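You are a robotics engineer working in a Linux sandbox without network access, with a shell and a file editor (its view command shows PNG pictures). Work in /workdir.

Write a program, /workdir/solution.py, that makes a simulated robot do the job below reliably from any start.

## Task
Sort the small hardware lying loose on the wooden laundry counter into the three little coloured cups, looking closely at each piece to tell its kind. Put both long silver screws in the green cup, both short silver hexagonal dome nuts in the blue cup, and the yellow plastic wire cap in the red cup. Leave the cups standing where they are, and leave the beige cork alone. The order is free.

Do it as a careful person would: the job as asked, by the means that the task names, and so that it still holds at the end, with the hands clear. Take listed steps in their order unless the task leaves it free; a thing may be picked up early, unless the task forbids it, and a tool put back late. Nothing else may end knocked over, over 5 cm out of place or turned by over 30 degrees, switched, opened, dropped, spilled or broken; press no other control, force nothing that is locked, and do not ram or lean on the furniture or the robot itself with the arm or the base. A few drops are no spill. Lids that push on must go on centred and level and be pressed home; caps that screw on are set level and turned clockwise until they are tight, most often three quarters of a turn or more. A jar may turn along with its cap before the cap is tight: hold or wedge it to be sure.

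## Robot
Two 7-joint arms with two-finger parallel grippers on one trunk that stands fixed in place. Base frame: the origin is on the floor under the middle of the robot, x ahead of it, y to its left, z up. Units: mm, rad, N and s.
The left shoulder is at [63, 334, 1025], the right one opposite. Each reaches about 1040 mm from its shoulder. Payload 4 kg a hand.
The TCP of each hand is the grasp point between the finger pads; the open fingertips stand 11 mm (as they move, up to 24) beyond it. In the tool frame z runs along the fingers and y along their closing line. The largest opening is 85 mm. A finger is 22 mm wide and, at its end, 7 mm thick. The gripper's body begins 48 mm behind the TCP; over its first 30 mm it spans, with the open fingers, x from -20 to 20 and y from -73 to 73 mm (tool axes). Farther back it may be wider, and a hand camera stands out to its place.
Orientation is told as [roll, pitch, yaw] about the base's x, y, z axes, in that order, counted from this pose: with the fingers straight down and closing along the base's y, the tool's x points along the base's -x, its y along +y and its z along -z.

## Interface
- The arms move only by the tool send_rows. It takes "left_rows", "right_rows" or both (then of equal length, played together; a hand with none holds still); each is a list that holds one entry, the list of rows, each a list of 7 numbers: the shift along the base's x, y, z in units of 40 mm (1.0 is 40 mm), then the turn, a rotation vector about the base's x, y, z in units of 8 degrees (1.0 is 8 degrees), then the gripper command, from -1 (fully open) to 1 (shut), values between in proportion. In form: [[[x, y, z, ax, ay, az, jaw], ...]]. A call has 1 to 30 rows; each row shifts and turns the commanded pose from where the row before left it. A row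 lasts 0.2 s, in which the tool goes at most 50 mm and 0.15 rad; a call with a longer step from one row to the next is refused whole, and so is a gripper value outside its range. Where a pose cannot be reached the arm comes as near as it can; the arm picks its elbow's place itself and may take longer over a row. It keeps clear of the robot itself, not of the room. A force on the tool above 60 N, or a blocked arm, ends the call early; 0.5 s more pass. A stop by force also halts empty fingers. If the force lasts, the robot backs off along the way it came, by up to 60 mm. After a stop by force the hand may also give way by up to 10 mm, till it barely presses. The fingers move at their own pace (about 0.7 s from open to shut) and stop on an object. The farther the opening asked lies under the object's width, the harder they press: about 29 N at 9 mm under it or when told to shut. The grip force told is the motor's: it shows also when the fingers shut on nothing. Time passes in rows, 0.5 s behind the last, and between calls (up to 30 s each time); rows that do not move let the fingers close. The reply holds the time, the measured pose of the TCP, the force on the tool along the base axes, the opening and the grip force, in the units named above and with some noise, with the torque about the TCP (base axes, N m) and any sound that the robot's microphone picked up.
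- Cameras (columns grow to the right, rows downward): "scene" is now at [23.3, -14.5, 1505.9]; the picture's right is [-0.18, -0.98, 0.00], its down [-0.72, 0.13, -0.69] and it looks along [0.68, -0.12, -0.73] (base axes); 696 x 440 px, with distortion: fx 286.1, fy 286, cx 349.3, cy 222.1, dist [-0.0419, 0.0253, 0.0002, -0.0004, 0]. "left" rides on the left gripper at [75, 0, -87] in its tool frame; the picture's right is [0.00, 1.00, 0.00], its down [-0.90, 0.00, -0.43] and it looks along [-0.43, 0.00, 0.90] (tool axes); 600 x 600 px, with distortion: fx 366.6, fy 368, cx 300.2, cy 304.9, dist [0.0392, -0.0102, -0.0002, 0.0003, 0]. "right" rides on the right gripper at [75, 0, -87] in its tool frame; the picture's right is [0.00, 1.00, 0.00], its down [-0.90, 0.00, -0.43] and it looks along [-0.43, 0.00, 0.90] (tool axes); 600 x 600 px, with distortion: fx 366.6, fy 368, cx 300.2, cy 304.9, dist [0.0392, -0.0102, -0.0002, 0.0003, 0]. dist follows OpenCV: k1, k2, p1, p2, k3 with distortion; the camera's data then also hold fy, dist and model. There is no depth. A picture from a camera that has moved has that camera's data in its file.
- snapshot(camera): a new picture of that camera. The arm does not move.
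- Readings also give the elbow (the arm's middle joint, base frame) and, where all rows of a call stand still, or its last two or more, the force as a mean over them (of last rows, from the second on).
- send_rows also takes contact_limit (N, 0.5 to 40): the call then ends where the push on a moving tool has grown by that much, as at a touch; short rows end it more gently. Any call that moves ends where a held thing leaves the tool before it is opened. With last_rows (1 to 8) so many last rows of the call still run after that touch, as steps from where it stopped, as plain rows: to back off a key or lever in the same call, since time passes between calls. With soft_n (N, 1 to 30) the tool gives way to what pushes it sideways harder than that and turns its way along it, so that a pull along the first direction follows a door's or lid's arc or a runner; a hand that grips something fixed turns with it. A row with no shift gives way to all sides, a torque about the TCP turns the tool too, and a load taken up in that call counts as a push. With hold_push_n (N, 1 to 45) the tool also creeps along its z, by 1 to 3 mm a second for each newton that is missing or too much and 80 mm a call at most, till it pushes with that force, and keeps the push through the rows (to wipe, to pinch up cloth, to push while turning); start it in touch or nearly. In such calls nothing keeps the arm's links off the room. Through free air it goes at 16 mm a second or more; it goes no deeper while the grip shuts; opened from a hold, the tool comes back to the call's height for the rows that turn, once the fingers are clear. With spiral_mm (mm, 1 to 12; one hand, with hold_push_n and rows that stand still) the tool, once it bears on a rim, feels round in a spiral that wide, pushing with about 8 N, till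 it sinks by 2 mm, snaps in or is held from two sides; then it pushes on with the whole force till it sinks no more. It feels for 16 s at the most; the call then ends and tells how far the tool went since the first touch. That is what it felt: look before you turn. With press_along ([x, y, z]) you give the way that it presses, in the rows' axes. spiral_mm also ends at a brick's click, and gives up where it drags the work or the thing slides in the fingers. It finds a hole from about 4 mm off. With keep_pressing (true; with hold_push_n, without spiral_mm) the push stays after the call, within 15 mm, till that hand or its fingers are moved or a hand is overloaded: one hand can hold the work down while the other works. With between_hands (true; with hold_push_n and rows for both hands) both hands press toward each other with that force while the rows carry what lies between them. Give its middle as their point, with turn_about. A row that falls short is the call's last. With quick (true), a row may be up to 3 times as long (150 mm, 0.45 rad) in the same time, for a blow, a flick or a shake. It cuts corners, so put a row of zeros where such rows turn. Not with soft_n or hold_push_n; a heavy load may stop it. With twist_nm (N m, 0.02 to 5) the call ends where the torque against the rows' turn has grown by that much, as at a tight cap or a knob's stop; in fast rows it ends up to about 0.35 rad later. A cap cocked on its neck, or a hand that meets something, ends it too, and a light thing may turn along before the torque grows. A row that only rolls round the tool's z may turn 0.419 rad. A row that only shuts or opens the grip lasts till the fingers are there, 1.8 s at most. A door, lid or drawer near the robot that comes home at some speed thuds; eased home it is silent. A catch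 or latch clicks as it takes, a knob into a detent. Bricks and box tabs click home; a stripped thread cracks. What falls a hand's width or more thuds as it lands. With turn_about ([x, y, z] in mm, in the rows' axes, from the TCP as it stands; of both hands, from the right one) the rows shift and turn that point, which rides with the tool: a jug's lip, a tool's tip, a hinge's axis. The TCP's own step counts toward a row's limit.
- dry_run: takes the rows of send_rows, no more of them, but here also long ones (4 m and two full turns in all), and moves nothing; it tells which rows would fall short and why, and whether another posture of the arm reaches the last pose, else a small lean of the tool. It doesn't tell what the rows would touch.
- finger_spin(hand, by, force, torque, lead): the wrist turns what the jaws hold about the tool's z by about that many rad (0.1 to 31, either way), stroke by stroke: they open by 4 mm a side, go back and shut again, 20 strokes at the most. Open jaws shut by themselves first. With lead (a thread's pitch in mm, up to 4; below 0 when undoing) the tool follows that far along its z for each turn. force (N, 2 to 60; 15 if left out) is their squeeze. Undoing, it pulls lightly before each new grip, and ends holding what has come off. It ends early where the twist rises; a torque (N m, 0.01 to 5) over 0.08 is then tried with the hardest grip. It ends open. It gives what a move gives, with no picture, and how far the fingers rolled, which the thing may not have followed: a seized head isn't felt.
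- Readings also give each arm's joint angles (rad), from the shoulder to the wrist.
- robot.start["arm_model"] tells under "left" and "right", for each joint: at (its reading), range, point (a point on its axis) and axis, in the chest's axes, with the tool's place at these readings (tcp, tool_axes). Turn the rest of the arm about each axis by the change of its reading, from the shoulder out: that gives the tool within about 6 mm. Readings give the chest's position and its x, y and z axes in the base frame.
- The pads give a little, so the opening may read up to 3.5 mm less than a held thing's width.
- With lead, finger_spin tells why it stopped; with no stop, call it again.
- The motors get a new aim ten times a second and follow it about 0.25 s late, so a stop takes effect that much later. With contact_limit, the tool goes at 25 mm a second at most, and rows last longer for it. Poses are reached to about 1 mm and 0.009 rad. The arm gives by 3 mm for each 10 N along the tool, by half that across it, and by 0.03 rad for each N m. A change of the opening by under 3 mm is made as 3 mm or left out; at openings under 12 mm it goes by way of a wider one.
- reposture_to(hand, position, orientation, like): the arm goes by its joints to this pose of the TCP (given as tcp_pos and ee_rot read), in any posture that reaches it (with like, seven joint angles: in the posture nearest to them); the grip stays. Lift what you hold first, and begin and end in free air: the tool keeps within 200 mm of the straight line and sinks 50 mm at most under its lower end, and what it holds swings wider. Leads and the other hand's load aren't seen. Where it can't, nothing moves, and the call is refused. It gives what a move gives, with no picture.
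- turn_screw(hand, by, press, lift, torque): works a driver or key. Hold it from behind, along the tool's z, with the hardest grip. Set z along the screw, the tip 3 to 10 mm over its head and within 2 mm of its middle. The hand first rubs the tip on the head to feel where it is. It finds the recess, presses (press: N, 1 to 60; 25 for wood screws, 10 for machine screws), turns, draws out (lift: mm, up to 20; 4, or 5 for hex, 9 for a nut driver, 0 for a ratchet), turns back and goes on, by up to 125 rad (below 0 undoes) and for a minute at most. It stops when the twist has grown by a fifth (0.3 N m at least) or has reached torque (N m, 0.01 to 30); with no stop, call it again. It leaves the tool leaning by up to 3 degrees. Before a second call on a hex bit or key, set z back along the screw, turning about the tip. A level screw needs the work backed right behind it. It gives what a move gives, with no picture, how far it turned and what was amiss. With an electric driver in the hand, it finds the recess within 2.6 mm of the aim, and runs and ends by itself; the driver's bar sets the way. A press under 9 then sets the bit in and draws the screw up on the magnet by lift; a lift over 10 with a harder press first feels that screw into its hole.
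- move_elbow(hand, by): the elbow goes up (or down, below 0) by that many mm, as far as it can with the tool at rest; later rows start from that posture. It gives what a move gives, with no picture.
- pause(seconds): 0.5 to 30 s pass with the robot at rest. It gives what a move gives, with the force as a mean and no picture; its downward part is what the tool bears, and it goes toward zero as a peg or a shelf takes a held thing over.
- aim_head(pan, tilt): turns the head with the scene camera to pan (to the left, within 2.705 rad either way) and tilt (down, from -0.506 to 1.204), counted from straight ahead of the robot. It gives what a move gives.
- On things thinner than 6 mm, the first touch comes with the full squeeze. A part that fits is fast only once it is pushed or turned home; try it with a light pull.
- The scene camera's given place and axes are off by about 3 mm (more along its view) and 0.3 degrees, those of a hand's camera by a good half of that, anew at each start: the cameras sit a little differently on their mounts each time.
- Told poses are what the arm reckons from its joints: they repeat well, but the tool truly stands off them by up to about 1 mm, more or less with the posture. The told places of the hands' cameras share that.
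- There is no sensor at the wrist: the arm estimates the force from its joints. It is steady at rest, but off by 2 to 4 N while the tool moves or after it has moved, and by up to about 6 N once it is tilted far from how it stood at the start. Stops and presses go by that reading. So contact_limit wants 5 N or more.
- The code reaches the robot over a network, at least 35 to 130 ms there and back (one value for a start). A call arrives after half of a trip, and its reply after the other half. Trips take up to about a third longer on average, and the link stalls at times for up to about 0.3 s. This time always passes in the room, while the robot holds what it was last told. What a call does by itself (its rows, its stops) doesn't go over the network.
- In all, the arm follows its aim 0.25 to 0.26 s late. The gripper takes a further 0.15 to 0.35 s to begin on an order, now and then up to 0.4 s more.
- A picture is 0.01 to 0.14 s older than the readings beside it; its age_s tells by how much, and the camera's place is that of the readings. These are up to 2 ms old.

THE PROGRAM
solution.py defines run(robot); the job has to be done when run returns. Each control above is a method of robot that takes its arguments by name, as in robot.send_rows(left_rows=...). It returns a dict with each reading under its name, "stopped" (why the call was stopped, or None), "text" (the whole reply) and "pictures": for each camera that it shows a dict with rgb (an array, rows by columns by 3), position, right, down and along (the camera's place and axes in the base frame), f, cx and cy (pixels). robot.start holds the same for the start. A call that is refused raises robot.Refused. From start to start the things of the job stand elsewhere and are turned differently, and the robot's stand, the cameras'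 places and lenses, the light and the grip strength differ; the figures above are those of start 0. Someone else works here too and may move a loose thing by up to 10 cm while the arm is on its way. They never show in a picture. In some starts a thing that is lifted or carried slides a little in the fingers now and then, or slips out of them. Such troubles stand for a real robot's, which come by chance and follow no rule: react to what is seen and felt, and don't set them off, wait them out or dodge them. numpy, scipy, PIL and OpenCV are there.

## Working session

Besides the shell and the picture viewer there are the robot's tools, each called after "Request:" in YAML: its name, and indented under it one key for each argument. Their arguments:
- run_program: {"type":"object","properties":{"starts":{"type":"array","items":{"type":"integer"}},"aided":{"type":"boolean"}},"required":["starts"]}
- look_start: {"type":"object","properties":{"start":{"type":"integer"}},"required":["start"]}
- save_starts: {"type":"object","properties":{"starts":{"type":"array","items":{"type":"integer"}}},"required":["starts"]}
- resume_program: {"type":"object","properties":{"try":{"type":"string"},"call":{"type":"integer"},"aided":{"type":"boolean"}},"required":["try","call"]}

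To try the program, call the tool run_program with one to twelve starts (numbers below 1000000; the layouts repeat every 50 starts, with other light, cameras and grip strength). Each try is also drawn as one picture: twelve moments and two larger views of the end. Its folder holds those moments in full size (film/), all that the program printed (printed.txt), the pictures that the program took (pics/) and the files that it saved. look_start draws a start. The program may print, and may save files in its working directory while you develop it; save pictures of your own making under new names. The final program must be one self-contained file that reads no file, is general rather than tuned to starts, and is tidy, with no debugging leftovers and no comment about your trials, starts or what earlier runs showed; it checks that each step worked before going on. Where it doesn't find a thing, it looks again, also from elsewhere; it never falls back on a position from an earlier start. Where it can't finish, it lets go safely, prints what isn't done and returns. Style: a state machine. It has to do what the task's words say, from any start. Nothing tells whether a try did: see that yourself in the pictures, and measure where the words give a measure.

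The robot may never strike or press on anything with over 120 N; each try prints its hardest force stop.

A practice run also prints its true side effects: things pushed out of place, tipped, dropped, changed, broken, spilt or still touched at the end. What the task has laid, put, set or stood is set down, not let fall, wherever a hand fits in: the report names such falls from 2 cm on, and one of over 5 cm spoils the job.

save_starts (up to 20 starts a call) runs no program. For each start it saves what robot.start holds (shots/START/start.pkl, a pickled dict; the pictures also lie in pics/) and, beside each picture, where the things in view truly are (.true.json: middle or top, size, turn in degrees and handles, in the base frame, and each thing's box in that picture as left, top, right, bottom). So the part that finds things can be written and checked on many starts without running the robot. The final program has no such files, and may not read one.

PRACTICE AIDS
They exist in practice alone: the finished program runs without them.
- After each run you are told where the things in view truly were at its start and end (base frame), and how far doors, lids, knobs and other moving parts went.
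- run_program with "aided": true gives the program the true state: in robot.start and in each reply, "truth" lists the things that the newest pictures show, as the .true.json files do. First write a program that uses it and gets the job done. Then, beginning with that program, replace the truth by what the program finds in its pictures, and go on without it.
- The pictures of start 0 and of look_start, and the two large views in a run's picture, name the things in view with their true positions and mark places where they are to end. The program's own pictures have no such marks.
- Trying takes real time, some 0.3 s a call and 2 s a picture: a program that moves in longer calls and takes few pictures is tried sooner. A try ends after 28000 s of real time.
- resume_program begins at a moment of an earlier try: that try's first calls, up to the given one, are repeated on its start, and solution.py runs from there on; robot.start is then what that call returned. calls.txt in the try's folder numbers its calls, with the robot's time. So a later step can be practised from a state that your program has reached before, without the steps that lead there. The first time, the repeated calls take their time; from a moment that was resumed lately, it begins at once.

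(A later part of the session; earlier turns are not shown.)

View /workdir/v/a.png

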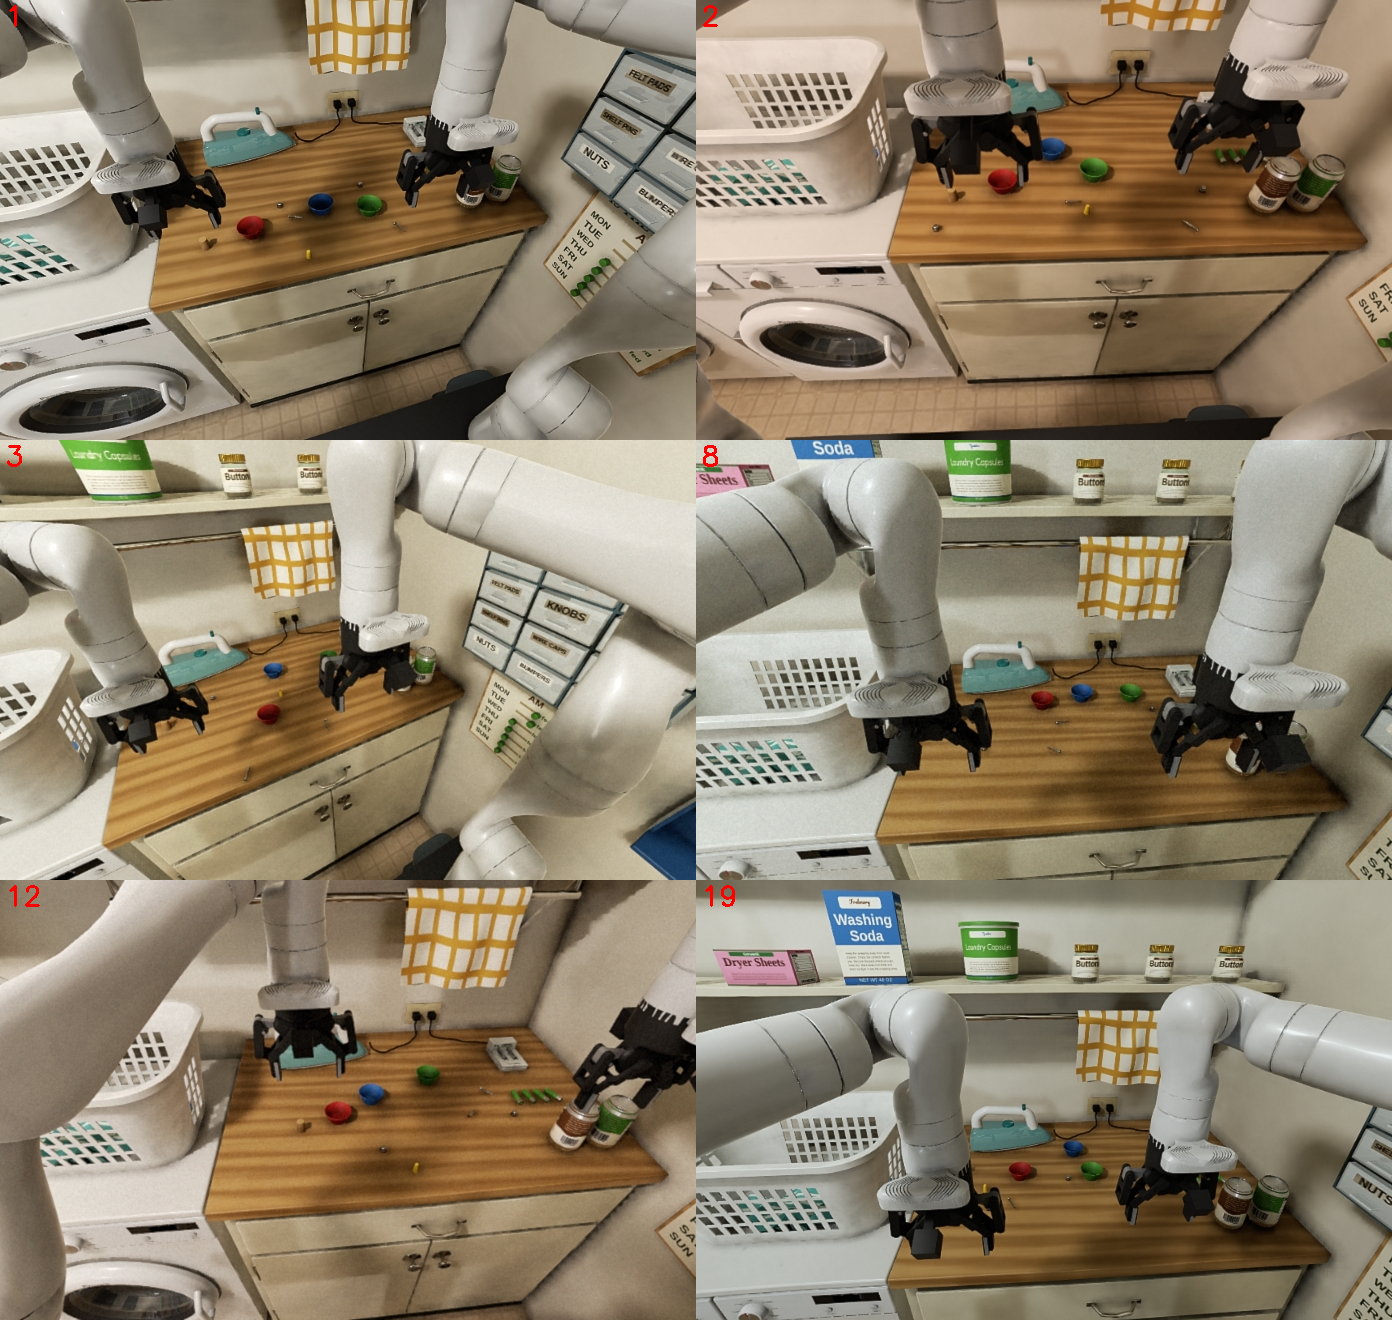

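View /workdir/v/b.png

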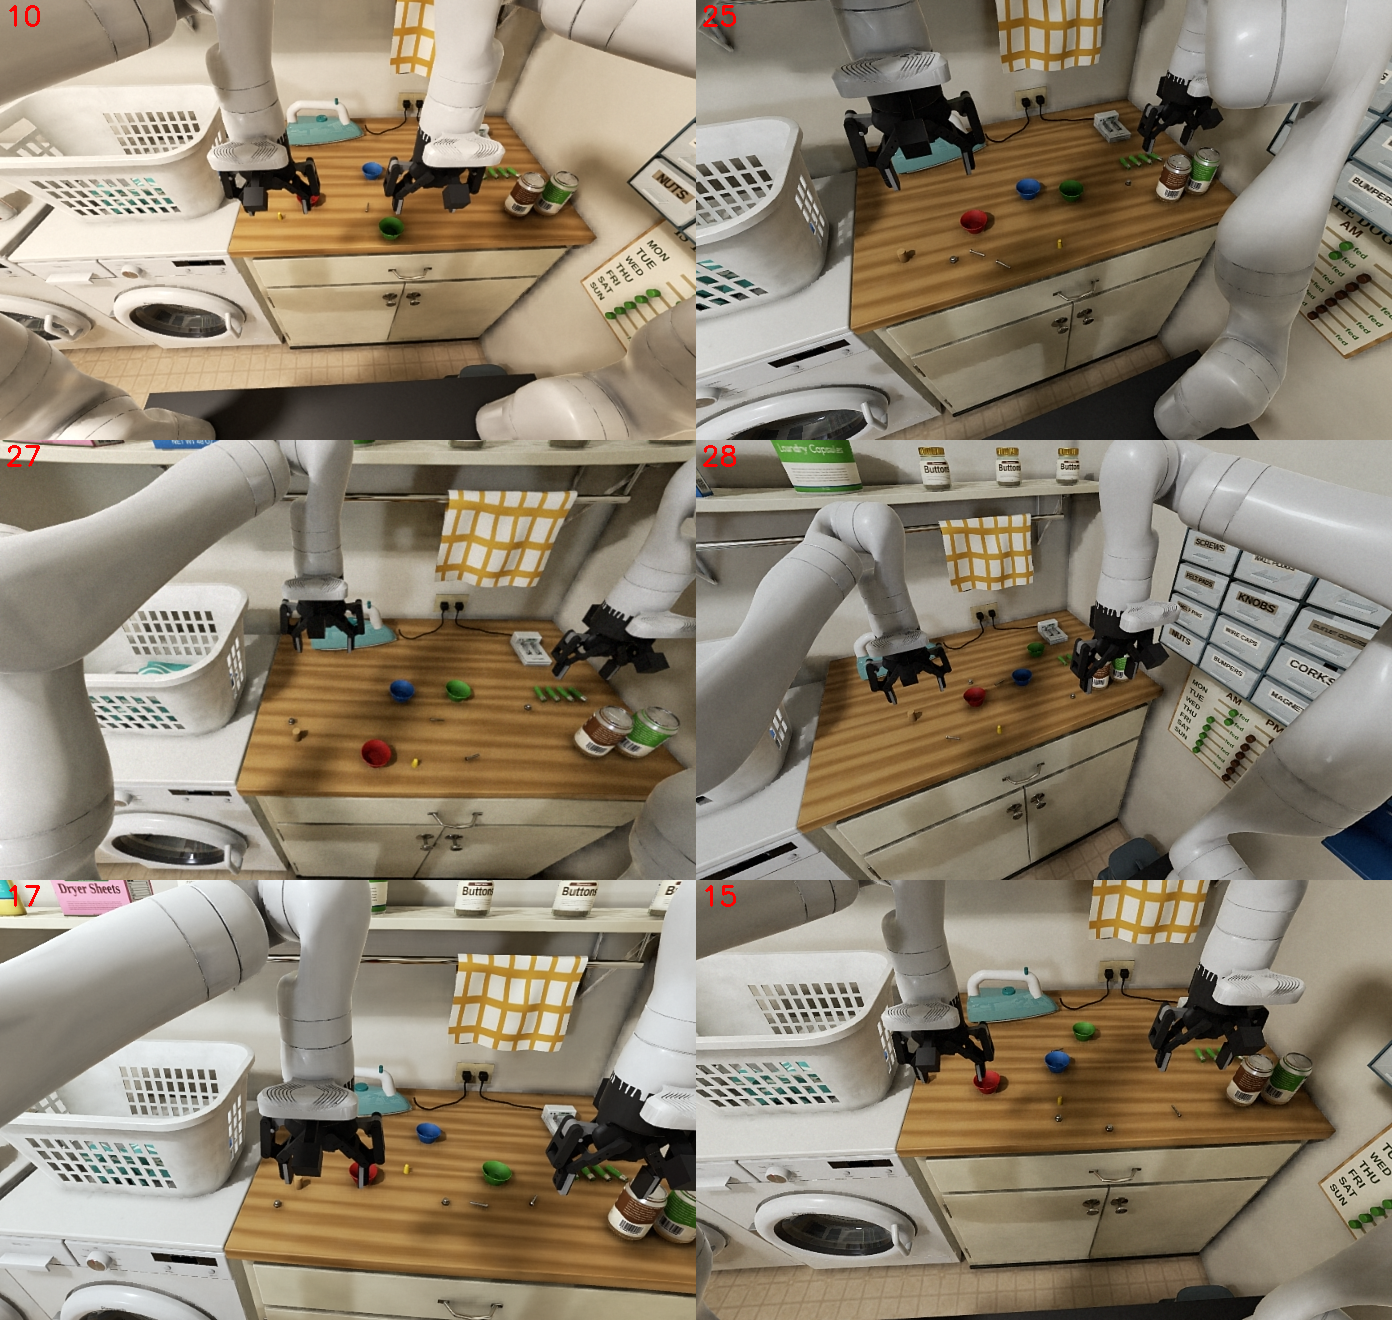

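View /workdir/v/c.png

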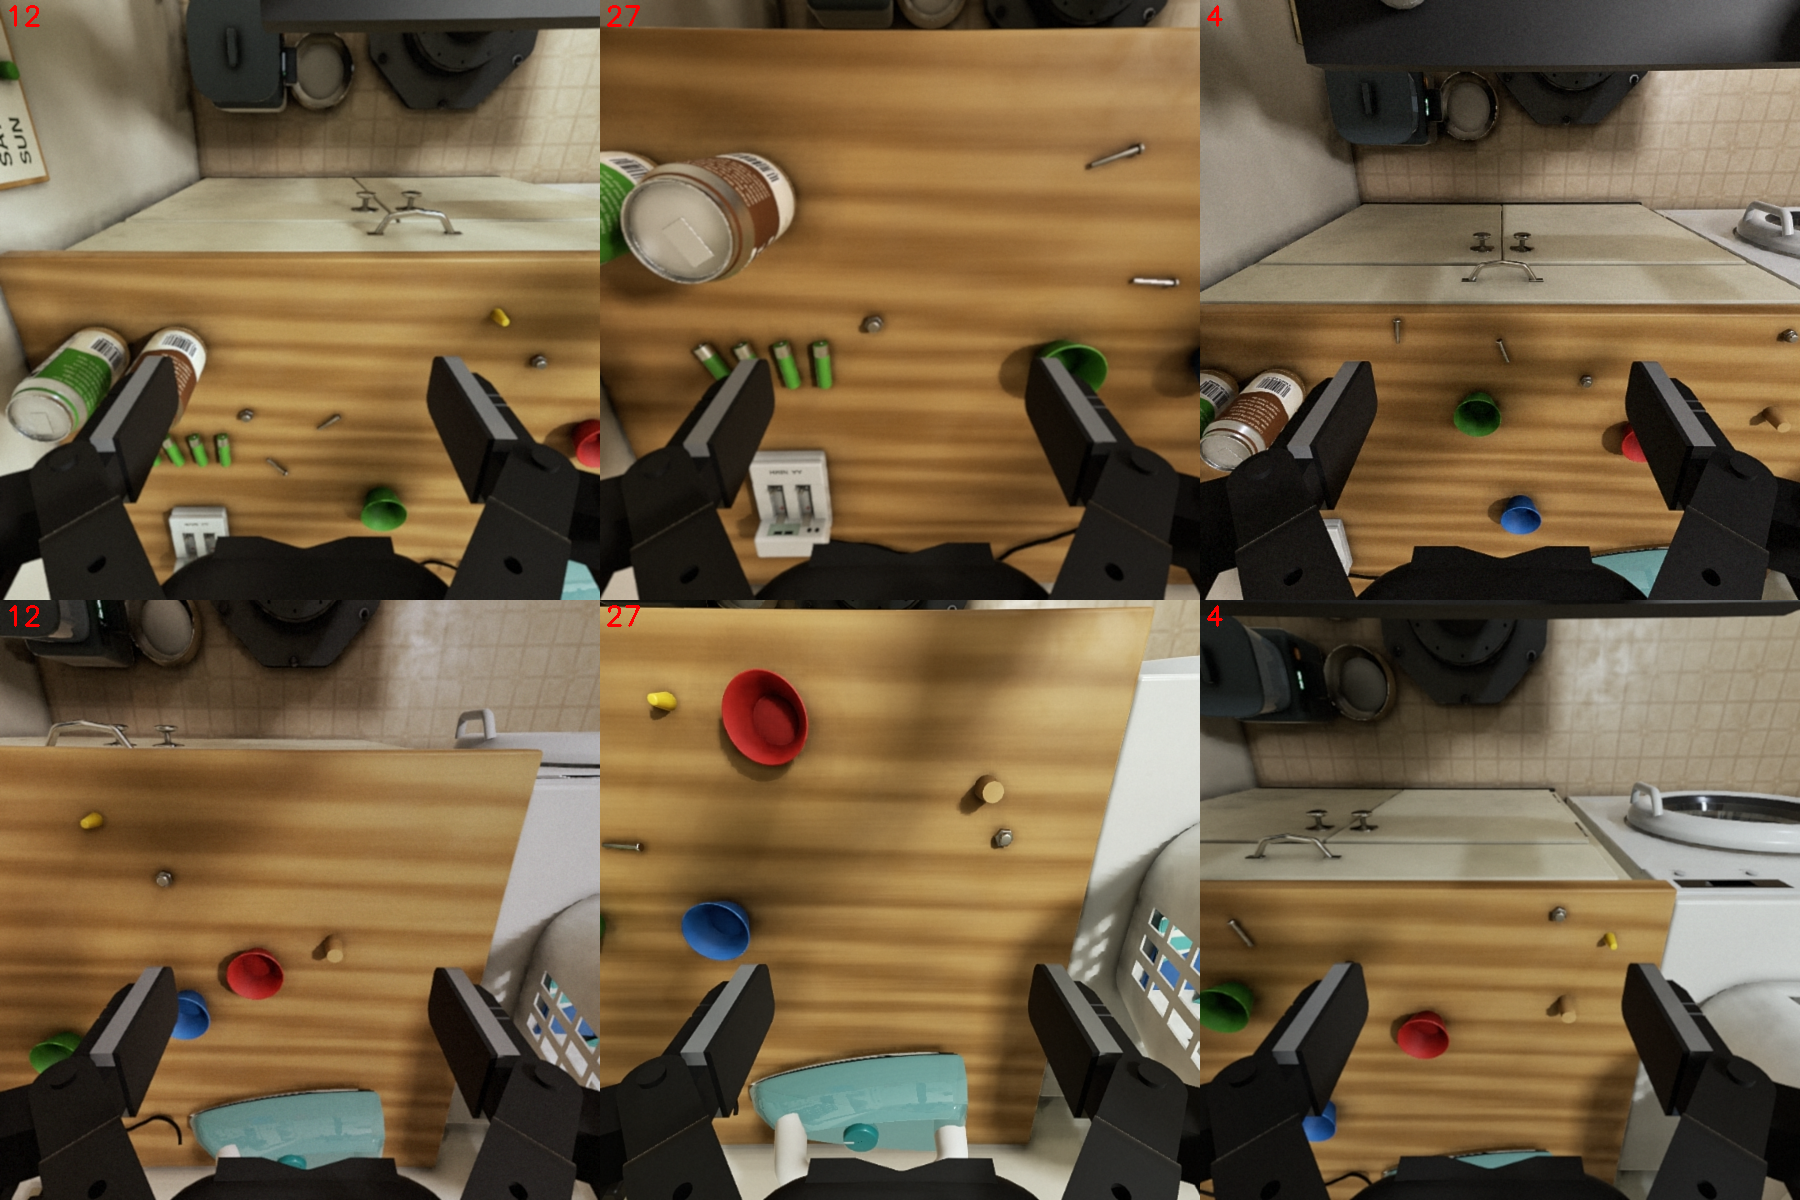

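```bash
cd /workdir; cat > kin.py <<'E'
import numpy as np,pickle
from scipy.spatial.transform import Rotation as Ro
class Chain:
    def __init__(s,start,side):
        m=start['arm_model'][side]
        s.q0=np.array(m['at']);s.rng=np.array(m['range']);c=np.array(start['chest position'])
        s.p=np.array(m['point'])+c;s.a=np.array(m['axis']);s.a/=np.linalg.norm(s.a,axis=1)[:,None]
        s.tcp=np.array(m['tcp'])+c;s.R=np.array(m['tool_axes']).T
    def fk(s,q):
        R=np.eye(3);t=np.zeros(3);P=[];A=[]
        for i in range(7):
            P.append(R@s.p[i]+t);A.append(R@s.a[i])
            r=Ro.from_rotvec(s.a[i]*(q[i]-s.q0[i])).as_matrix()
            t=t+R@(s.p[i]-r@s.p[i]);R=R@r
        return R@s.tcp+t,R@s.R,np.array(P),np.array(A)
if __name__=='__main__':
    np.set_printoptions(precision=1,suppress=True)
    d=pickle.load(open('shots/0/start.pkl','rb'))
    for side in ['left','right']:
        c=Chain(d,side)
        t,R,P,A=c.fk(np.zeros(7));print(side,t,R,P,A,sep='\n')
    from tr import truth
    for s in range(30):
        d=pickle.load(open(f'shots/{s}/start.pkl','rb'))
        print(s,d['left_elbow'],d['right_elbow'],d['left_joint angles'][6],d['right_joint angles'][6])
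E
python3 kin.py
```

```text
left
[  60.   328.8 2069.3]
[[-1.  0.  0.]
 [-0. -1. -0.]
 [ 0. -0.  1.]]
[[  60.   330.1  896.3]
 [  60.   335.5 1024.7]
 [  60.   341.8 1235.1]
 [  60.   335.5 1445.4]
 [  60.1  329.  1653.9]
 [  60.1  328.9 1759.8]
 [  60.   328.8 1927.3]]
[[ 0.  0. -1.]
 [-0.  1.  0.]
 [ 0.  0.  1.]
 [-0.  1.  0.]
 [ 0. -0.  1.]
 [-0.  1. -0.]
 [ 0. -0.  1.]]
right
[  59.8 -328.7 2069.3]
[[-1.  0.  0.]
 [-0. -1. -0.]
 [ 0. -0.  1.]]
[[  60.  -329.9  896.3]
 [  60.  -335.2 1024.7]
 [  59.9 -341.6 1235.1]
 [  59.9 -335.3 1445.4]
 [  59.9 -328.9 1653.9]
 [  59.9 -328.8 1759.8]
 [  59.9 -328.7 1927.2]]
[[ 0.  0.  1.]
 [-0.  1.  0.]
 [ 0. -0. -1.]
 [-0.  1. -0.]
 [-0. -0. -1.]
 [-0.  1.  0.]
 [-0.  0. -1.]]
0 [144.1, 278.0, 1434.1] [162.1, -429.0, 1421.0] 2.412 2.452
1 [188.8, 333.2, 1425.0] [130.2, -470.1, 1415.0] 2.505 2.473
2 [141.1, 268.0, 1433.0] [125.1, -411.0, 1433.0] 2.429 2.606
3 [202.2, 289.1, 1419.0] [62.9, -400.0, 1440.0] 2.499 2.524
4 [124.0, 287.0, 1438.0] [65.0, -372.8, 1443.0] 2.482 2.58
5 [126.2, 280.0, 1437.0] [151.1, -347.9, 1435.0] 2.491 2.627
6 [140.0, 279.0, 1435.0] [150.0, -430.0, 1424.1] 2.435 2.491
7 [229.9, 251.9, 1401.2] [113.0, -434.0, 1429.0] 2.423 2.59
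8 [114.0, 298.9, 1441.0] [59.8, -397.9, 1439.9] 2.508 2.538
9 [147.9, 266.0, 1431.1] [157.0, -414.1, 1426.1] 2.423 2.496
10 [114.0, 297.1, 1441.0] [95.9, -333.0, 1443.9] 2.501 2.52
11 [115.0, 301.9, 1441.0] [97.1, -312.0, 1444.1] 2.491 2.553
12 [234.2, 204.1, 1387.0] [51.1, -333.0, 1444.8] 2.471 -2.852
13 [181.8, 328.9, 1427.0] [138.9, -378.9, 1435.0] 2.532 2.615
14 [198.2, 300.1, 1420.9] [102.7, -380.0, 1441.1] 2.506 2.74
15 [190.1, 318.1, 1425.0] [134.8, -417.0, 1430.2] 2.517 2.564
16 [136.0, 287.9, 1437.0] [96.1, -374.0, 1442.1] 2.435 2.763
17 [141.0, 274.1, 1434.0] [91.9, -391.8, 1439.8] 2.435 2.752
18 [228.1, 238.0, 1400.0] [101.0, -462.9, 1421.9] 2.489 2.587
19 [118.1, 293.9, 1439.8] [151.0, -395.9, 1429.8] 2.489 2.546
20 [95.0, 312.9, 1444.2] [165.9, -347.0, 1432.0] 2.553 2.574
21 [101.8, 311.0, 1442.9] [143.9, -407.0, 1430.0] 2.548 2.552
22 [194.2, 345.0, 1423.0] [160.0, -393.1, 1429.1] 2.471 2.522
23 [169.1, 230.0, 1419.0] [51.8, -414.0, 1437.0] 2.381 2.82
24 [142.0, 263.8, 1432.1] [118.8, -407.1, 1434.1] 2.431 2.63
25 [185.3, 206.0, 1407.0] [201.8, -289.1, 1418.9] 2.347 -2.548
26 [234.0, 202.9, 1385.9] [65.0, -174.9, 1415.8] 2.459 -2.693
27 [219.0, 244.9, 1405.0] [166.0, -283.2, 1428.9] 2.482 -2.578
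28 [303.8, 178.0, 1331.0] [55.2, -433.1, 1433.0] 2.522 2.766
29 [165.2, 329.8, 1432.0] [122.1, -423.2, 1430.9] 2.601 2.585
```

```bash
cd /workdir; cat > solution.py <<'E'
import numpy as np, pickle, time
from scipy.spatial.transform import Rotation as Ro
R0=np.diag([-1.,1,-1])
def rot(yaw,tilt=0,az=0):
    ax=np.array([np.sin(az),-np.cos(az),0])
    return Ro.from_rotvec(ax*tilt).as_matrix()@Ro.from_euler('z',yaw).as_matrix()@R0
class B:
    def __init__(s,robot):
        s.r=robot;s.last=robot.start;s.jaw={'left':-1,'right':-1}
    def pose(s,h):
        return np.array(s.last[h+'_tcp_pos']),Ro.from_euler('xyz',s.last[h+'_ee_rot']).as_matrix()@R0
    def go(s,h,p,R=None,w=None,v=40,**kw):
        p0,Ra=s.pose(h)
        if R is None:R=Ra
        if w is not None:s.jaw[h]=1-2*w/85
        rv=Ro.from_matrix(R@Ra.T).as_rotvec();d=np.array(p)-p0
        n=int(max(1,np.ceil(np.linalg.norm(d)/v),np.ceil(np.linalg.norm(rv)/0.14)))
        row=list(d/n/40)+list(rv/n/np.radians(8))+[s.jaw[h]]
        t=time.time()
        s.last=s.r.send_rows(**{h+'_rows':[[row]*n]},**kw)
        L=s.last;p1,R1=s.pose(h)
        print(h,'go',np.round(p),'n',n,'err',np.round(p1-p,1),round(Ro.from_matrix(R1@R.T).magnitude(),3),L['stopped'],'t',L['clock'],'F',L[h+'_force'],'w',L[h+'_gripper_width'],L[h+'_grip_force'],'q',L[h+'_joint angles'],'el',L[h+'_elbow'],list(L.get('pictures',{})),round(time.time()-t,1))
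        return L
def run(robot):
    b=B(robot)
    print([m for m in dir(robot) if not m.startswith('_')])
    b.go('left',[350,250,1220],w=30)
    print(b.last['text']);print(list(b.last))
    b.go('right',[350,-330,1220],w=30)
    b.go('left',[350,250,1220],rot(1.2));b.go('left',[350,300,1220],rot(2.6))
    b.go('right',[350,-330,1220],rot(-1.5));b.go('right',[350,-330,1220],rot(-3.1))
    r=robot.aim_head(pan=-0.2,tilt=0.7);print(r['text'],list(r['pictures']))
    r=robot.snapshot(camera='scene');print(r['text'],list(r),list(r['pictures']))
    for y in (-420,-200,0):
        b.go('right',[520,y,1110],rot(np.pi,0.44))
        b.go('right',[700,y,1110],rot(np.pi,0.44))
    b.go('right',[600,-200,1150],rot(np.pi,0.9))
    b.go('right',[350,-330,1220],rot(np.pi))
    b.go('left',[400,150,1220],rot(np.pi,0.44))
    b.go('left',[520,130,1110],rot(np.pi,0.44))
    b.go('left',[700,130,1110],rot(np.pi,0.44))
    b.go('left',[500,100,1200],rot(np.pi,0.9))
    print(robot.dry_run(left_rows=[[[10,-5,-7,0,0,0,0]]]))
E
```

```text
(no output)
```

Request:
run_program:
  starts: [0]
  aided: true

```text
start 0: the program ran to its end; ended at 40 s after 21 calls; force stops 0; side effects: none; picture: runs/003_start0/film.png
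truly, at the start (base frame, mm): wood screw middle [631.0, -159.0, 903.0], turned 159.0 degrees; muffin cup middle [702.0, -233.0, 916.0], turned -17.0 degrees; wood screw middle [582.0, 19.0, 903.0], turned 167.0 degrees; cap nut middle [565.0, -258.0, 906.0], turned -146.0 degrees; muffin cup middle [817.0, -170.0, 916.0], turned 142.0 degrees; cap nut middle [683.0, -73.0, 906.0], turned -150.0 degrees; wire cap middle [611.0, -223.0, 911.0], turned 112.0 degrees; muffin cup middle [765.0, 18.0, 916.0], turned 160.0 degrees; empty root soda can middle [560.0, -510.0, 961.0], turned 120.0 degrees; cap nut middle [315.0, -600.0, 1155.0], turned -177.0 degrees; nuts drawer middle [349.0, -622.0, 1162.0], slid to 0.0 (shut 0.0, open 100.0); felt pad middle [383.0, -600.0, 1283.0], turned 178.0 degrees; shelf pins drawer middle [349.0, -622.0, 1229.0], slid to 0.0 (shut 0.0, open 100.0); felt pad middle [315.0, -600.0, 1283.0], turned 177.0 degrees; felt pad middle [349.0, -618.0, 1283.0], turned 179.0 degrees; bumpers drawer middle [230.0, -622.0, 1162.0], slid to 0.0 (shut 0.0, open 100.0)
truly, at the end (base frame, mm): muffin cup middle [702.0, -233.0, 916.0], turned -17.0 degrees; wood screw middle [582.0, 19.0, 903.0], turned 167.0 degrees; cap nut middle [565.0, -258.0, 906.0], turned -146.0 degrees; muffin cup middle [817.0, -170.0, 916.0], turned 142.0 degrees; cap nut middle [683.0, -73.0, 906.0], turned -150.0 degrees; wire cap middle [611.0, -223.0, 911.0], turned 112.0 degrees; muffin cup middle [765.0, 18.0, 916.0], turned 160.0 degrees; shelf pin middle [315.0, -600.0, 1217.0], turned 176.0 degrees; felt pad middle [383.0, -600.0, 1283.0], turned 178.0 degrees; felt pad middle [315.0, -600.0, 1283.0], turned 177.0 degrees; cap nut middle [315.0, -600.0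, 1155.0], turned -177.0 degrees; spare drawer knob middle [264.0, -600.0, 1292.0], turned 175.0 degrees; shelf pins drawer middle [349.0, -622.0, 1229.0], slid to 0.0 (shut 0.0, open 100.0); felt pad middle [349.0, -618.0, 1283.0], turned 179.0 degrees; nuts drawer middle [349.0, -622.0, 1162.0], slid to 0.0 (shut 0.0, open 100.0); felt pads drawer middle [349.0, -622.0, 1295.0], slid to 0.0 (shut 0.0, open 100.0)
truly, parts that move: nuts drawer slides from 0 (shut) to 100 (open) mm: 0 at the start, 0 to 0 on the way, 0 at the end; shelf pins drawer slides from 0 (shut) to 100 (open) mm: 0 at the start, 0 to 0 on the way, 0 at the end; bumpers drawer slides from 0 (shut) to 100 (open) mm: 0 at the start, 0 to 0 on the way, 0 at the end; felt pads drawer slides from 0 (shut) to 100 (open) mm: 0 at the start, 0 to 0 on the way, 0 at the end; wire caps drawer slides from 0 (shut) to 100 (open) mm: 0 at the start, 0 to 0 on the way, 0 at the end; peg drawer slides from 0 (shut) to 450 (open) mm: 0 at the start, 0 to 0 on the way, 0 at the end; iron heat dial turns from 0 (shut) to 270 (open) degrees: 0 at the start, 0 to 0 on the way, 0 at the end
22, -0.192, -0.14] rad about the base axes)', 'truth': [{'name': 'wood screw', 'centre': [631.0, -159.0, 903.0], 'size': [9.0, 37.0, 9.0], 'yaw': 159.0, 'tilt': 4, 'foot_top_z': [898.0, 909.0]}, {'name': 'muffin cup', 'centre': [702.0, -233.0, 916.0], 'size': [66.0, 57.0, 31.0], 'yaw': -17.0, 'tilt': 0, 'foot_top_z': [900.0, 931.0]}, {'name': 'wood screw', 'centre': [582.0, 19.0, 903.0], 'size': [9.0, 37.0, 9.0], 'yaw': 167.0, 'tilt': 4, 'foot_top_z': [898.0, 909.0]}, {'name': 'cap nut', 'centre': [565.0, -258.0, 906.0], 'size': [16.0, 18.0, 13.0], 'yaw': -146.0, 'tilt': 0, 'foot_top_z': [900.0, 913.0]}, {'name': 'muffin cup',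 'centre': [817.0, -170.0, 916.0], 'size': [66.0, 57.0, 31.0], 'yaw': 142.0, 'tilt': 0, 'foot_top_z': [900.0, 931.0]}, {'name': 'cap nut', 'centre': [683.0, -73.0, 906.0], 'size': [16.0, 18.0, 13.0], 'yaw': -150.0, 'tilt': 0, 'foot_top_z': [900.0, 913.0]}, {'name': 'wire cap', 'centre': [611.0, -223.0, 911.0], 'size': [14.0, 14.0, 22.0], 'yaw': 112.0, 'tilt': 0, 'foot_top_z': [900.0, 922.0]}, {'name': 'muffin cup', 'centre': [765.0, 18.0, 916.0], 'size': [66.0, 57.0, 31.0], 'yaw': 160.0, 'tilt': 0, 'foot_top_z': [900.0, 931.0]}, {'name': 'felt pad', 'centre': [383.0, -600.0, 1283.0], 'size': [24.0, 24.0, 4.0], 'yaw': 178.0, 'tilt': 0, 'foot_top_z': [1281.0, 1285.0]}, {'name': 'felt pad', 'centre': [315.0, -600.0, 1283.0], 'size': [24.0, 24.0, 4.0], 'yaw': 177.0, 'tilt': 0, 'foot_top_z': [1281.0, 1285.0]}, {'name': 'spare drawer knob', 'centre': [264.0, -600.0, 1292.0], 'size': [28.0, 28.0, 20.0], 'yaw': 175.0, 'tilt': 0, 'foot_top_z': [1282.0, 1302.0]}, {'name': 'shelf pins drawer', 'centre': [349.0, -622.0, 1229.0], 'handles': [[349.0, -548.0, 1229.0]], 'moves': 'slides', 'axis': [0.0, 1.0, 0.0], 'now': 0.0, 'shut_open': [0.0, 100.0]}, {'name': 'felt pad', 'centre': [349.0, -618.0, 1283.0], 'size': [24.0, 24.0, 4.0], 'yaw': 179.0, 'tilt': 0, 'foot_top_z': [1281.0, 1285.0]}, {'name': 'nuts drawer', 'centre': [349.0, -622.0, 1162.0], 'handles': [[349.0, -548.0, 1162.0]], 'moves': 'slides', 'axis': [0.0, 1.0, 0.0], 'now': 0.0, 'shut_open': [0.0, 100.0]}, {'name': 'felt pads drawer', 'centre': [349.0, -622.0, 1295.0], 'handles': [[349.0, -548.0, 1296.0]], 'moves': 'slides', 'axis': [0.0, 1.0, 0.0], 'now': 0.0, 'shut_open': [0.0, 100.0]}, {'name': 'wire caps drawer', 'centre': [230.0, -622.0, 1229.0], 'handles': [[230.0, -548.0, 1229.0]], 'moves': 'slides', 'axis': [0.0, 1.0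, 0.0], 'now': 0.0, 'shut_open': [0.0, 100.0]}], 'pictures': {}}
```

```bash
cd /workdir; ls runs/003_start0 runs/003_start0/pics | head -80; cut -c1-900 runs/003_start0/printed.txt; cat runs/003_start0/calls.txt | head -8
```

```text
runs/003_start0:
calls.txt
film
film.png
pics
printed.txt
solution.py

runs/003_start0/pics:
000_left.json
000_left.png
000_right.json
000_right.png
000_scene.json
000_scene.png
010_scene.json
010_scene.png
['Refused', 'start']
left go [ 350  250 1220] n 5 err [ 0.3 -0.2 -0.1] 0.004 None t 2.4 F [-1.9, 1.6, -1.8] w 29.6 0.0 q [0.293, -0.003, 0.026, 1.306, 0.0, 1.841, 2.882] el [59.9, 336.1, 1446.2] [] 2.0
clock: 2.4
left_tcp_pos: [350.3, 249.8, 1219.9]
left_ee_rot: [0.0, 0.002, -0.006]
left_force: [-1.9, 1.6, -1.8]
left_moment: [-0.22, -0.25, -0.05]
left_gripper_width: 29.6
left_grip_force: 0.0
left_joint angles: [0.293, -0.003, 0.026, 1.306, 0.0, 1.841, 2.882]
left_elbow: [59.9, 336.1, 1446.2]
right_tcp_pos: [402.0, -223.5, 1123.0]
right_ee_rot: [0.001, -0.003, 0.0]
right_force: [0.2, -0.1, 0.3]
right_moment: [0.07, -0.01, 0.18]
right_gripper_width: 85.1
right_grip_force: 0.2
right_joint angles: [-0.693, 0.36, -1.405, 1.477, 0.356, 1.597, 2.452]
right_elbow: [163.1, -429.0, 1420.9]
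left joints allow a turn about the tool's z of: [0.175, -5.934]
chest position: [-0.0, 0.1, 1024.7]
chest axes: [[1.0, 0.0, 0.0], [0.0, 1.0, 0.0], [0.0, 0.0, 1.0]]
head pan, tilt: [-0.182, 0.813]
['stopped', 'text', 'clock', 'left_tcp_pos', 'left_ee_rot', 'left_force', 'left_moment', 'left_gripper_width', 'left_grip_force', 'left_joint angles', 'left_elbow', 'right_tcp_pos', 'right_ee_rot', 'right_force', 'right_moment', 'right_gripper_width', 'right_grip_force', 'right_joint angles', 'right_elbow', "left joints allow a turn about the tool's z of", 'chest position', 'chest axes', 'head pan, tilt', 'truth', 'pictures']
right go [ 350 -330 1220] n 4 err [-0.4 -0.2  0.2] 0.009 None t 3.7 F [1.1, 1.1, -0.8] w 30.0 0.1 q [-1.346, 0.302, -1.815, 1.309, 0.304, 1.883, 2.761] el [74.0, -449.0, 1427.9] [] 1.3
left go [ 350  250 1220] n 9 err [-0.4  0.6  0.1] 0.006 None t 6.2 F [0.9, -0.2, -0.3] w 29.6 0.0 q [0.279, -0.007, 0.017, 1.307, 0.0, 1.841, 1.674] el [58.8, 336.0, 1446.0] [] 2.0
left go [ 350  300 1220] n 10 err [-0.7 -0.4 -0.1] 0.005 None t 8.8 F [-0.3, -1.0, -1.5] w 29.6 0.0 q [0.175, -0.03, 0.077, 1.33, -0.003, 1.843, 0.443] el [49.0, 337.0, 1445.0] [] 2.6
right go [ 350 -330 1220] n 11 err [-0.4 -0.3 -0.5] 0.009 None t 11.6 F [1.0, 1.2, 0.5] w 30.0 0.1 q [-1.628, -0.009, -1.569, 1.302, -0.007, 1.847, 1.693] el [49.1, -319.0, 1444.8] [] 2.6
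right go [ 350 -330 1220] n 12 err [-0.5 -0.6 -0.6] 0.003 None t 14.6 F [0.9, 1.7, -0.7] w 30.0 0.1 q [-1.745, 0.021, -1.73, 1.307, 0.023, 1.84, 0.063] el [47.0, -330.0, 1446.0] [] 2.9
clock: 15.7
left_tcp_pos: [349.4, 299.4, 1219.9]
left_ee_rot: [0.005, 0.0, 2.597]
left_force: [0.5, 0.1, -0.3]
left_moment: [0.02, -0.12, 0.1]
left_gripper_width: 29.6
left_grip_force: 0.0
left_joint angles: [0.175, -0.03, 0.077, 1.33, -0.003, 1.843, 0.445]
left_elbow: [49.0, 337.0, 1445.0]
right_tcp_pos: [349.5, -330.5, 1219.4]
right_ee_rot: [0.002, -0.002, -3.098]
right_force: [0.7, 1.6, -0.8]
right_moment: [-0.01, 0.11, 0.31]
right_gripper_width: 30.0
right_grip_force: 0.1
right_joint angles: [-1.745, 0.021, -1.73, 1.306, 0.023, 1.84, 0.065]
right_elbow: [47.0, -330.0, 1446.0]
chest position: [-0.0, 0.1, 1024.7]
chest axes: [[1.0, 0.0, 0.0], [0.0, 1.0, 0.0], [0.0, 0.0, 1.0]]
head pan, tilt: [-0.199, 0.702] []
taken ['stopped', 'text', 'taken', 'truth', 'pictures'] ['scene']
right go [ 520 -420 1110] n 6 err [-0.1  0.6  1. ] 0.004 None t 17.5 F [-0.5, -0.5, 1.0] w 30.0 0.0 q [-2.393, -0.239, -1.815, 1.641, -0.506, 1.094, 0.684] el [129.1, -248.1, 1431.9] [] 1.5
right go [ 700 -420 1110] n 5 err [ 0.2 -0.6 -0.8] 0.004 None t 19.2 F [-0.8, -1.1, 1.4] w 30.0 0.0 q [-2.868, -0.663, -2.061, 1.068, -0.841, 1.335, 0.632] el [310.0, -243.8, 1353.0] [] 1.6
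right go [ 520 -200 1110] n 8 err [ 0.1 -0.2  0. ] 0.012 None t 21.4 F [0.0, 0.4, 1.1] w 30.0 0.1 q [-1.726, -0.379, -1.632, 1.623, -0.436, 1.051, 0.136] el [73.1, -169.0, 1413.0] [] 1.9
right go [ 700 -200 1110] n 5 err [ 0.5  0.7 -0.1] 0.01 None t 23.1 F [-0.2, 0.0, 0.2] w 30.0 0.0 q [-2.452, -0.709, -2.011, 1.007, -0.721, 1.318, 0.202] el [265.0, -141.8, 1339.9] [] 2.1
right go [ 520    0 1110] n 7 err [-0.8 -0.2  0.8] 0.004 None t 25.0 F [0.1, -1.1, 0.3] w 30.0 0.0 q [-1.705, -0.648, -1.778, 1.269, -0.545, 1.255, -0.222] el [82.0, -71.9, 1356.9] [] 2.1
right go [ 700    0 1110] n 5 err [ 0.2  0.3 -0.4] 0.006 None t 26.6 F [0.0, -1.3, 0.4] w 30.0 0.2 q [-2.354, -0.909, -1.988, 0.531, -0.78, 1.524, -0.246] el [287.2, -82.1, 1279.0] [] 1.8
right go [ 600 -200 1150] n 6 err [ 0.5  0.2 -0.3] 0.003 None t 29.4 F [-1.1, -1.0, 1.4] w 30.0 0.1 q [-1.607, -0.372, -1.578, 1.808, -0.592, 0.461, 0.26] el [54.0, -170.9, 1414.2] [] 2.6
right go [ 350 -330 1220] n 8 err [ 1.2 -1.3  0.7] 0.01 None t 31.6 F [0.4, -0.3, 1.0] w 30.0 0.1 q [-1.29, -0.024, -1.211, 1.306, -0.028, 1.838, 0.07] el [46.0, -317.0, 1445.0] [] 2.1
left go [ 400  150 1220] n 5 err [0.5 0.5 0.5] 0.011 None t 33.3 F [-1.2, 1.9, -0.2] w 29.6 0.0 q [-0.086, -0.077, -0.702, 1.445, 0.209, 1.405, -0.623] el [23.0, 334.0, 1444.2] [] 1.9
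left go [ 520  130 1110] n 5 err [-1.2  0.6  0.3] 0.005 None t 35.6 F [0.5, 2.1, -1.3] w 29.6 0.1 q [0.002, 0.23, -0.689, 1.539, 0.463, 1.094, -0.801] el [152.0, 337.0, 1435.0] [] 2.1
left go [ 700  130 1110] n 5 err [ 0.1  0.  -0.1] 0.005 None t 37.2 F [-0.6, 1.2, -1.0] w 29.6 0.0 q [0.106, 0.651, -0.613, 0.925, 0.602, 1.286, -0.613] el [310.8, 309.8, 1362.0] [] 1.3
left go [ 500  100 1200] n 6 err [ 0.3 -0.3 -0.5] 0.009 None t 39.7 F [-1.5, 1.4, -2.2] w 29.6 0.1 q [0.194, 0.003, -0.663, 1.744, 0.859, 0.911, -1.229] el [59.0, 336.9, 1445.9] [] 2.4
{'stopped': None, 'text': 'left hand would fall short: row 1 (row 1: joint 4 at its end (1 is at the shoulder); short by 7.0 mm and 0.0 rad; no clear posture reaches the last pose from here; it does with the tool turned by [-0.122, -0.192, -0.14] rad about the base axes)', 'left hand would fall short': 'row 1 (row 1: joint 4 at its end (1 is at the shoulder); short by 7.0 mm and 0.0 rad; no clear posture reaches the last pose from here; it does with the tool turned by [-0.122, -0.192, -0.14] rad about the base axes)', 'truth': [{'name': 'wood screw', 'centre': [631.0, -159.0, 903.0], 'size': [9.0, 37.0, 9.0], 'yaw': 159.0, 'tilt': 4, 'foot_top_z': [898.0, 909.0]}, {'name': 'muffin cup', 'centre': [702.0, -233.0, 916.0], 'size': [66.0, 57.0, 31.0], 'yaw': -17.0, 'tilt': 0, 'foot_top_z': [900.0, 931.0]}, {'name': 'wood screw', 'centre': [582.0, 19.0, 903.0], 'size': [9.0, 37.0, 9.0], 'yaw'
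1 2.4 s send_rows
2 3.7 s send_rows
3 6.2 s send_rows
4 8.8 s send_rows
5 11.6 s send_rows
6 14.6 s send_rows
7 15.7 s aim_head
8 15.7 s snapshot
```

View /workdir/runs/003_start0/film.png

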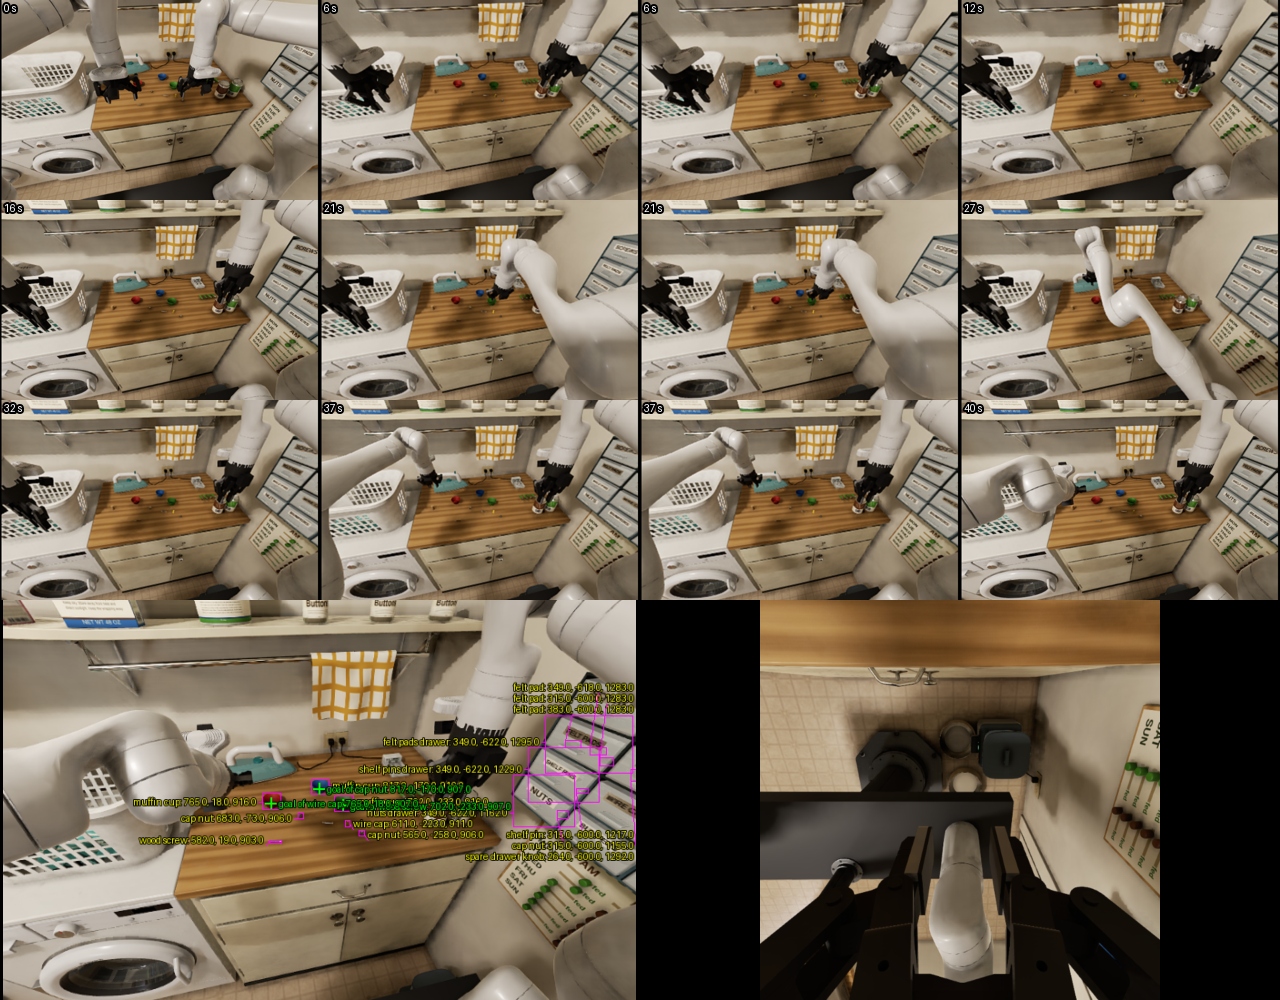

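```bash
cd /workdir; python3 - <<'E'
s=open('solution.py').read()
s=s[:s.index('def run')]
s=s.replace(",list(L.get('pictures',{})),round(time.time()-t,1))",")")
s+='''
def tipext(w):
    return 11+np.sqrt(57.5**2-(37-(85-w)/2)**2)-44
def run(robot):
    b=B(robot)
    snap=lambda h:robot.snapshot(camera=h)
    T=[t for t in robot.start['truth'] if t['centre'][2]<1000]
    b.go('left',[350,250,1220],w=30)
    b.go('right',[350,-330,1220],w=30)
    b.go('left',[350,250,1220],rot(1.2));b.go('left',[350,300,1220],rot(2.6))
    b.go('right',[350,-330,1220],rot(-1.5));b.go('right',[350,-330,1220],rot(-3.1))
    b.go('left',[450,200,1250],rot(np.pi,0.9),w=85);snap('left')
    b.go('left',[500,0,1200],rot(np.pi+.6,1.0,.6));snap('left')
    b.go('left',[500,100,1350],rot(np.pi,1.4));snap('left')
    b.go('left',[500,100,1150],rot(np.pi,1.4));snap('left')
    b.go('left',[400,200,1220],rot(np.pi,0.4))
    b.go('left',[350,300,1220],rot(2.6))
    h='right'
    for y in (-420,-200,0):
        b.go('right',[500,y,1110],rot(np.pi,0.3),w=85);snap(h)
        b.go('right',[700,y,1110],rot(np.pi,0.44));snap(h)
    cups={'wood screw':(702,-233),'cap nut':(817,-170),'wire cap':(765,18)}
    sh=np.array([60,-330])
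    for t in T:
        if t['name'] not in cups: continue
        c=np.array(t['centre']);az=np.arctan2(*(c[:2]-sh)[::-1])
        per={'wood screw':np.pi,'cap nut':np.pi/3,'wire cap':0.01}[t['name']]
        w={'wood screw':22,'cap nut':30,'wire cap':28}[t['name']]
        yaw=np.radians(t['yaw'])+np.pi/2
        yaw=np.pi+az+(yaw-np.pi-az+per/2)%per-per/2
        R=rot(yaw)
        print('---',t)
        b.go(h,[c[0],c[1],900+24.5+45],R,w=w);snap(h)
        b.go(h,[c[0],c[1],900+24.5+8],R);
        b.go(h,[c[0],c[1],900+24.5-4],R,v=2,contact_limit=5);snap(h)
        p,_=b.pose(h)
        b.go(h,[c[0],c[1],p[2]+1.5],R)
        p,_=b.pose(h)
        b.go(h,p,R,w=0);snap(h)
        b.go(h,[c[0],c[1],900+24.5+45],R);snap(h)
        k=np.array(cups[t['name']]);d=np.linalg.norm(k-sh);az=np.arctan2(*(k-sh)[::-1])
        tilt=0
        while np.hypot(d-334*np.sin(tilt),950+334*np.cos(tilt)-1025)>715: tilt+=0.02
        R=rot(np.pi+az,tilt,az)
        print('tilt',tilt)
        b.go(h,np.r_[k,950]-24.5*R[:,2],R,v=25);snap(h)
        b.go(h,np.r_[k,916]-24.5*R[:,2],R,v=5,contact_limit=5);snap(h)
        p,_=b.pose(h)
        b.go(h,p,R,w=b.last[h+'_gripper_width']+8)
        print(b.last['text'].splitlines()[-1])
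        b.go(h,np.r_[k,950]-24.5*R[:,2],R,v=25);r=snap(h)
        print([(x['name'],x['centre'],x['tilt'],x['yaw']) for x in r['truth'] if np.linalg.norm(np.array(x['centre'][:2])-k)<40])
'''
open('solution.py','w').write(s)
E
```

```text
(no output)
```

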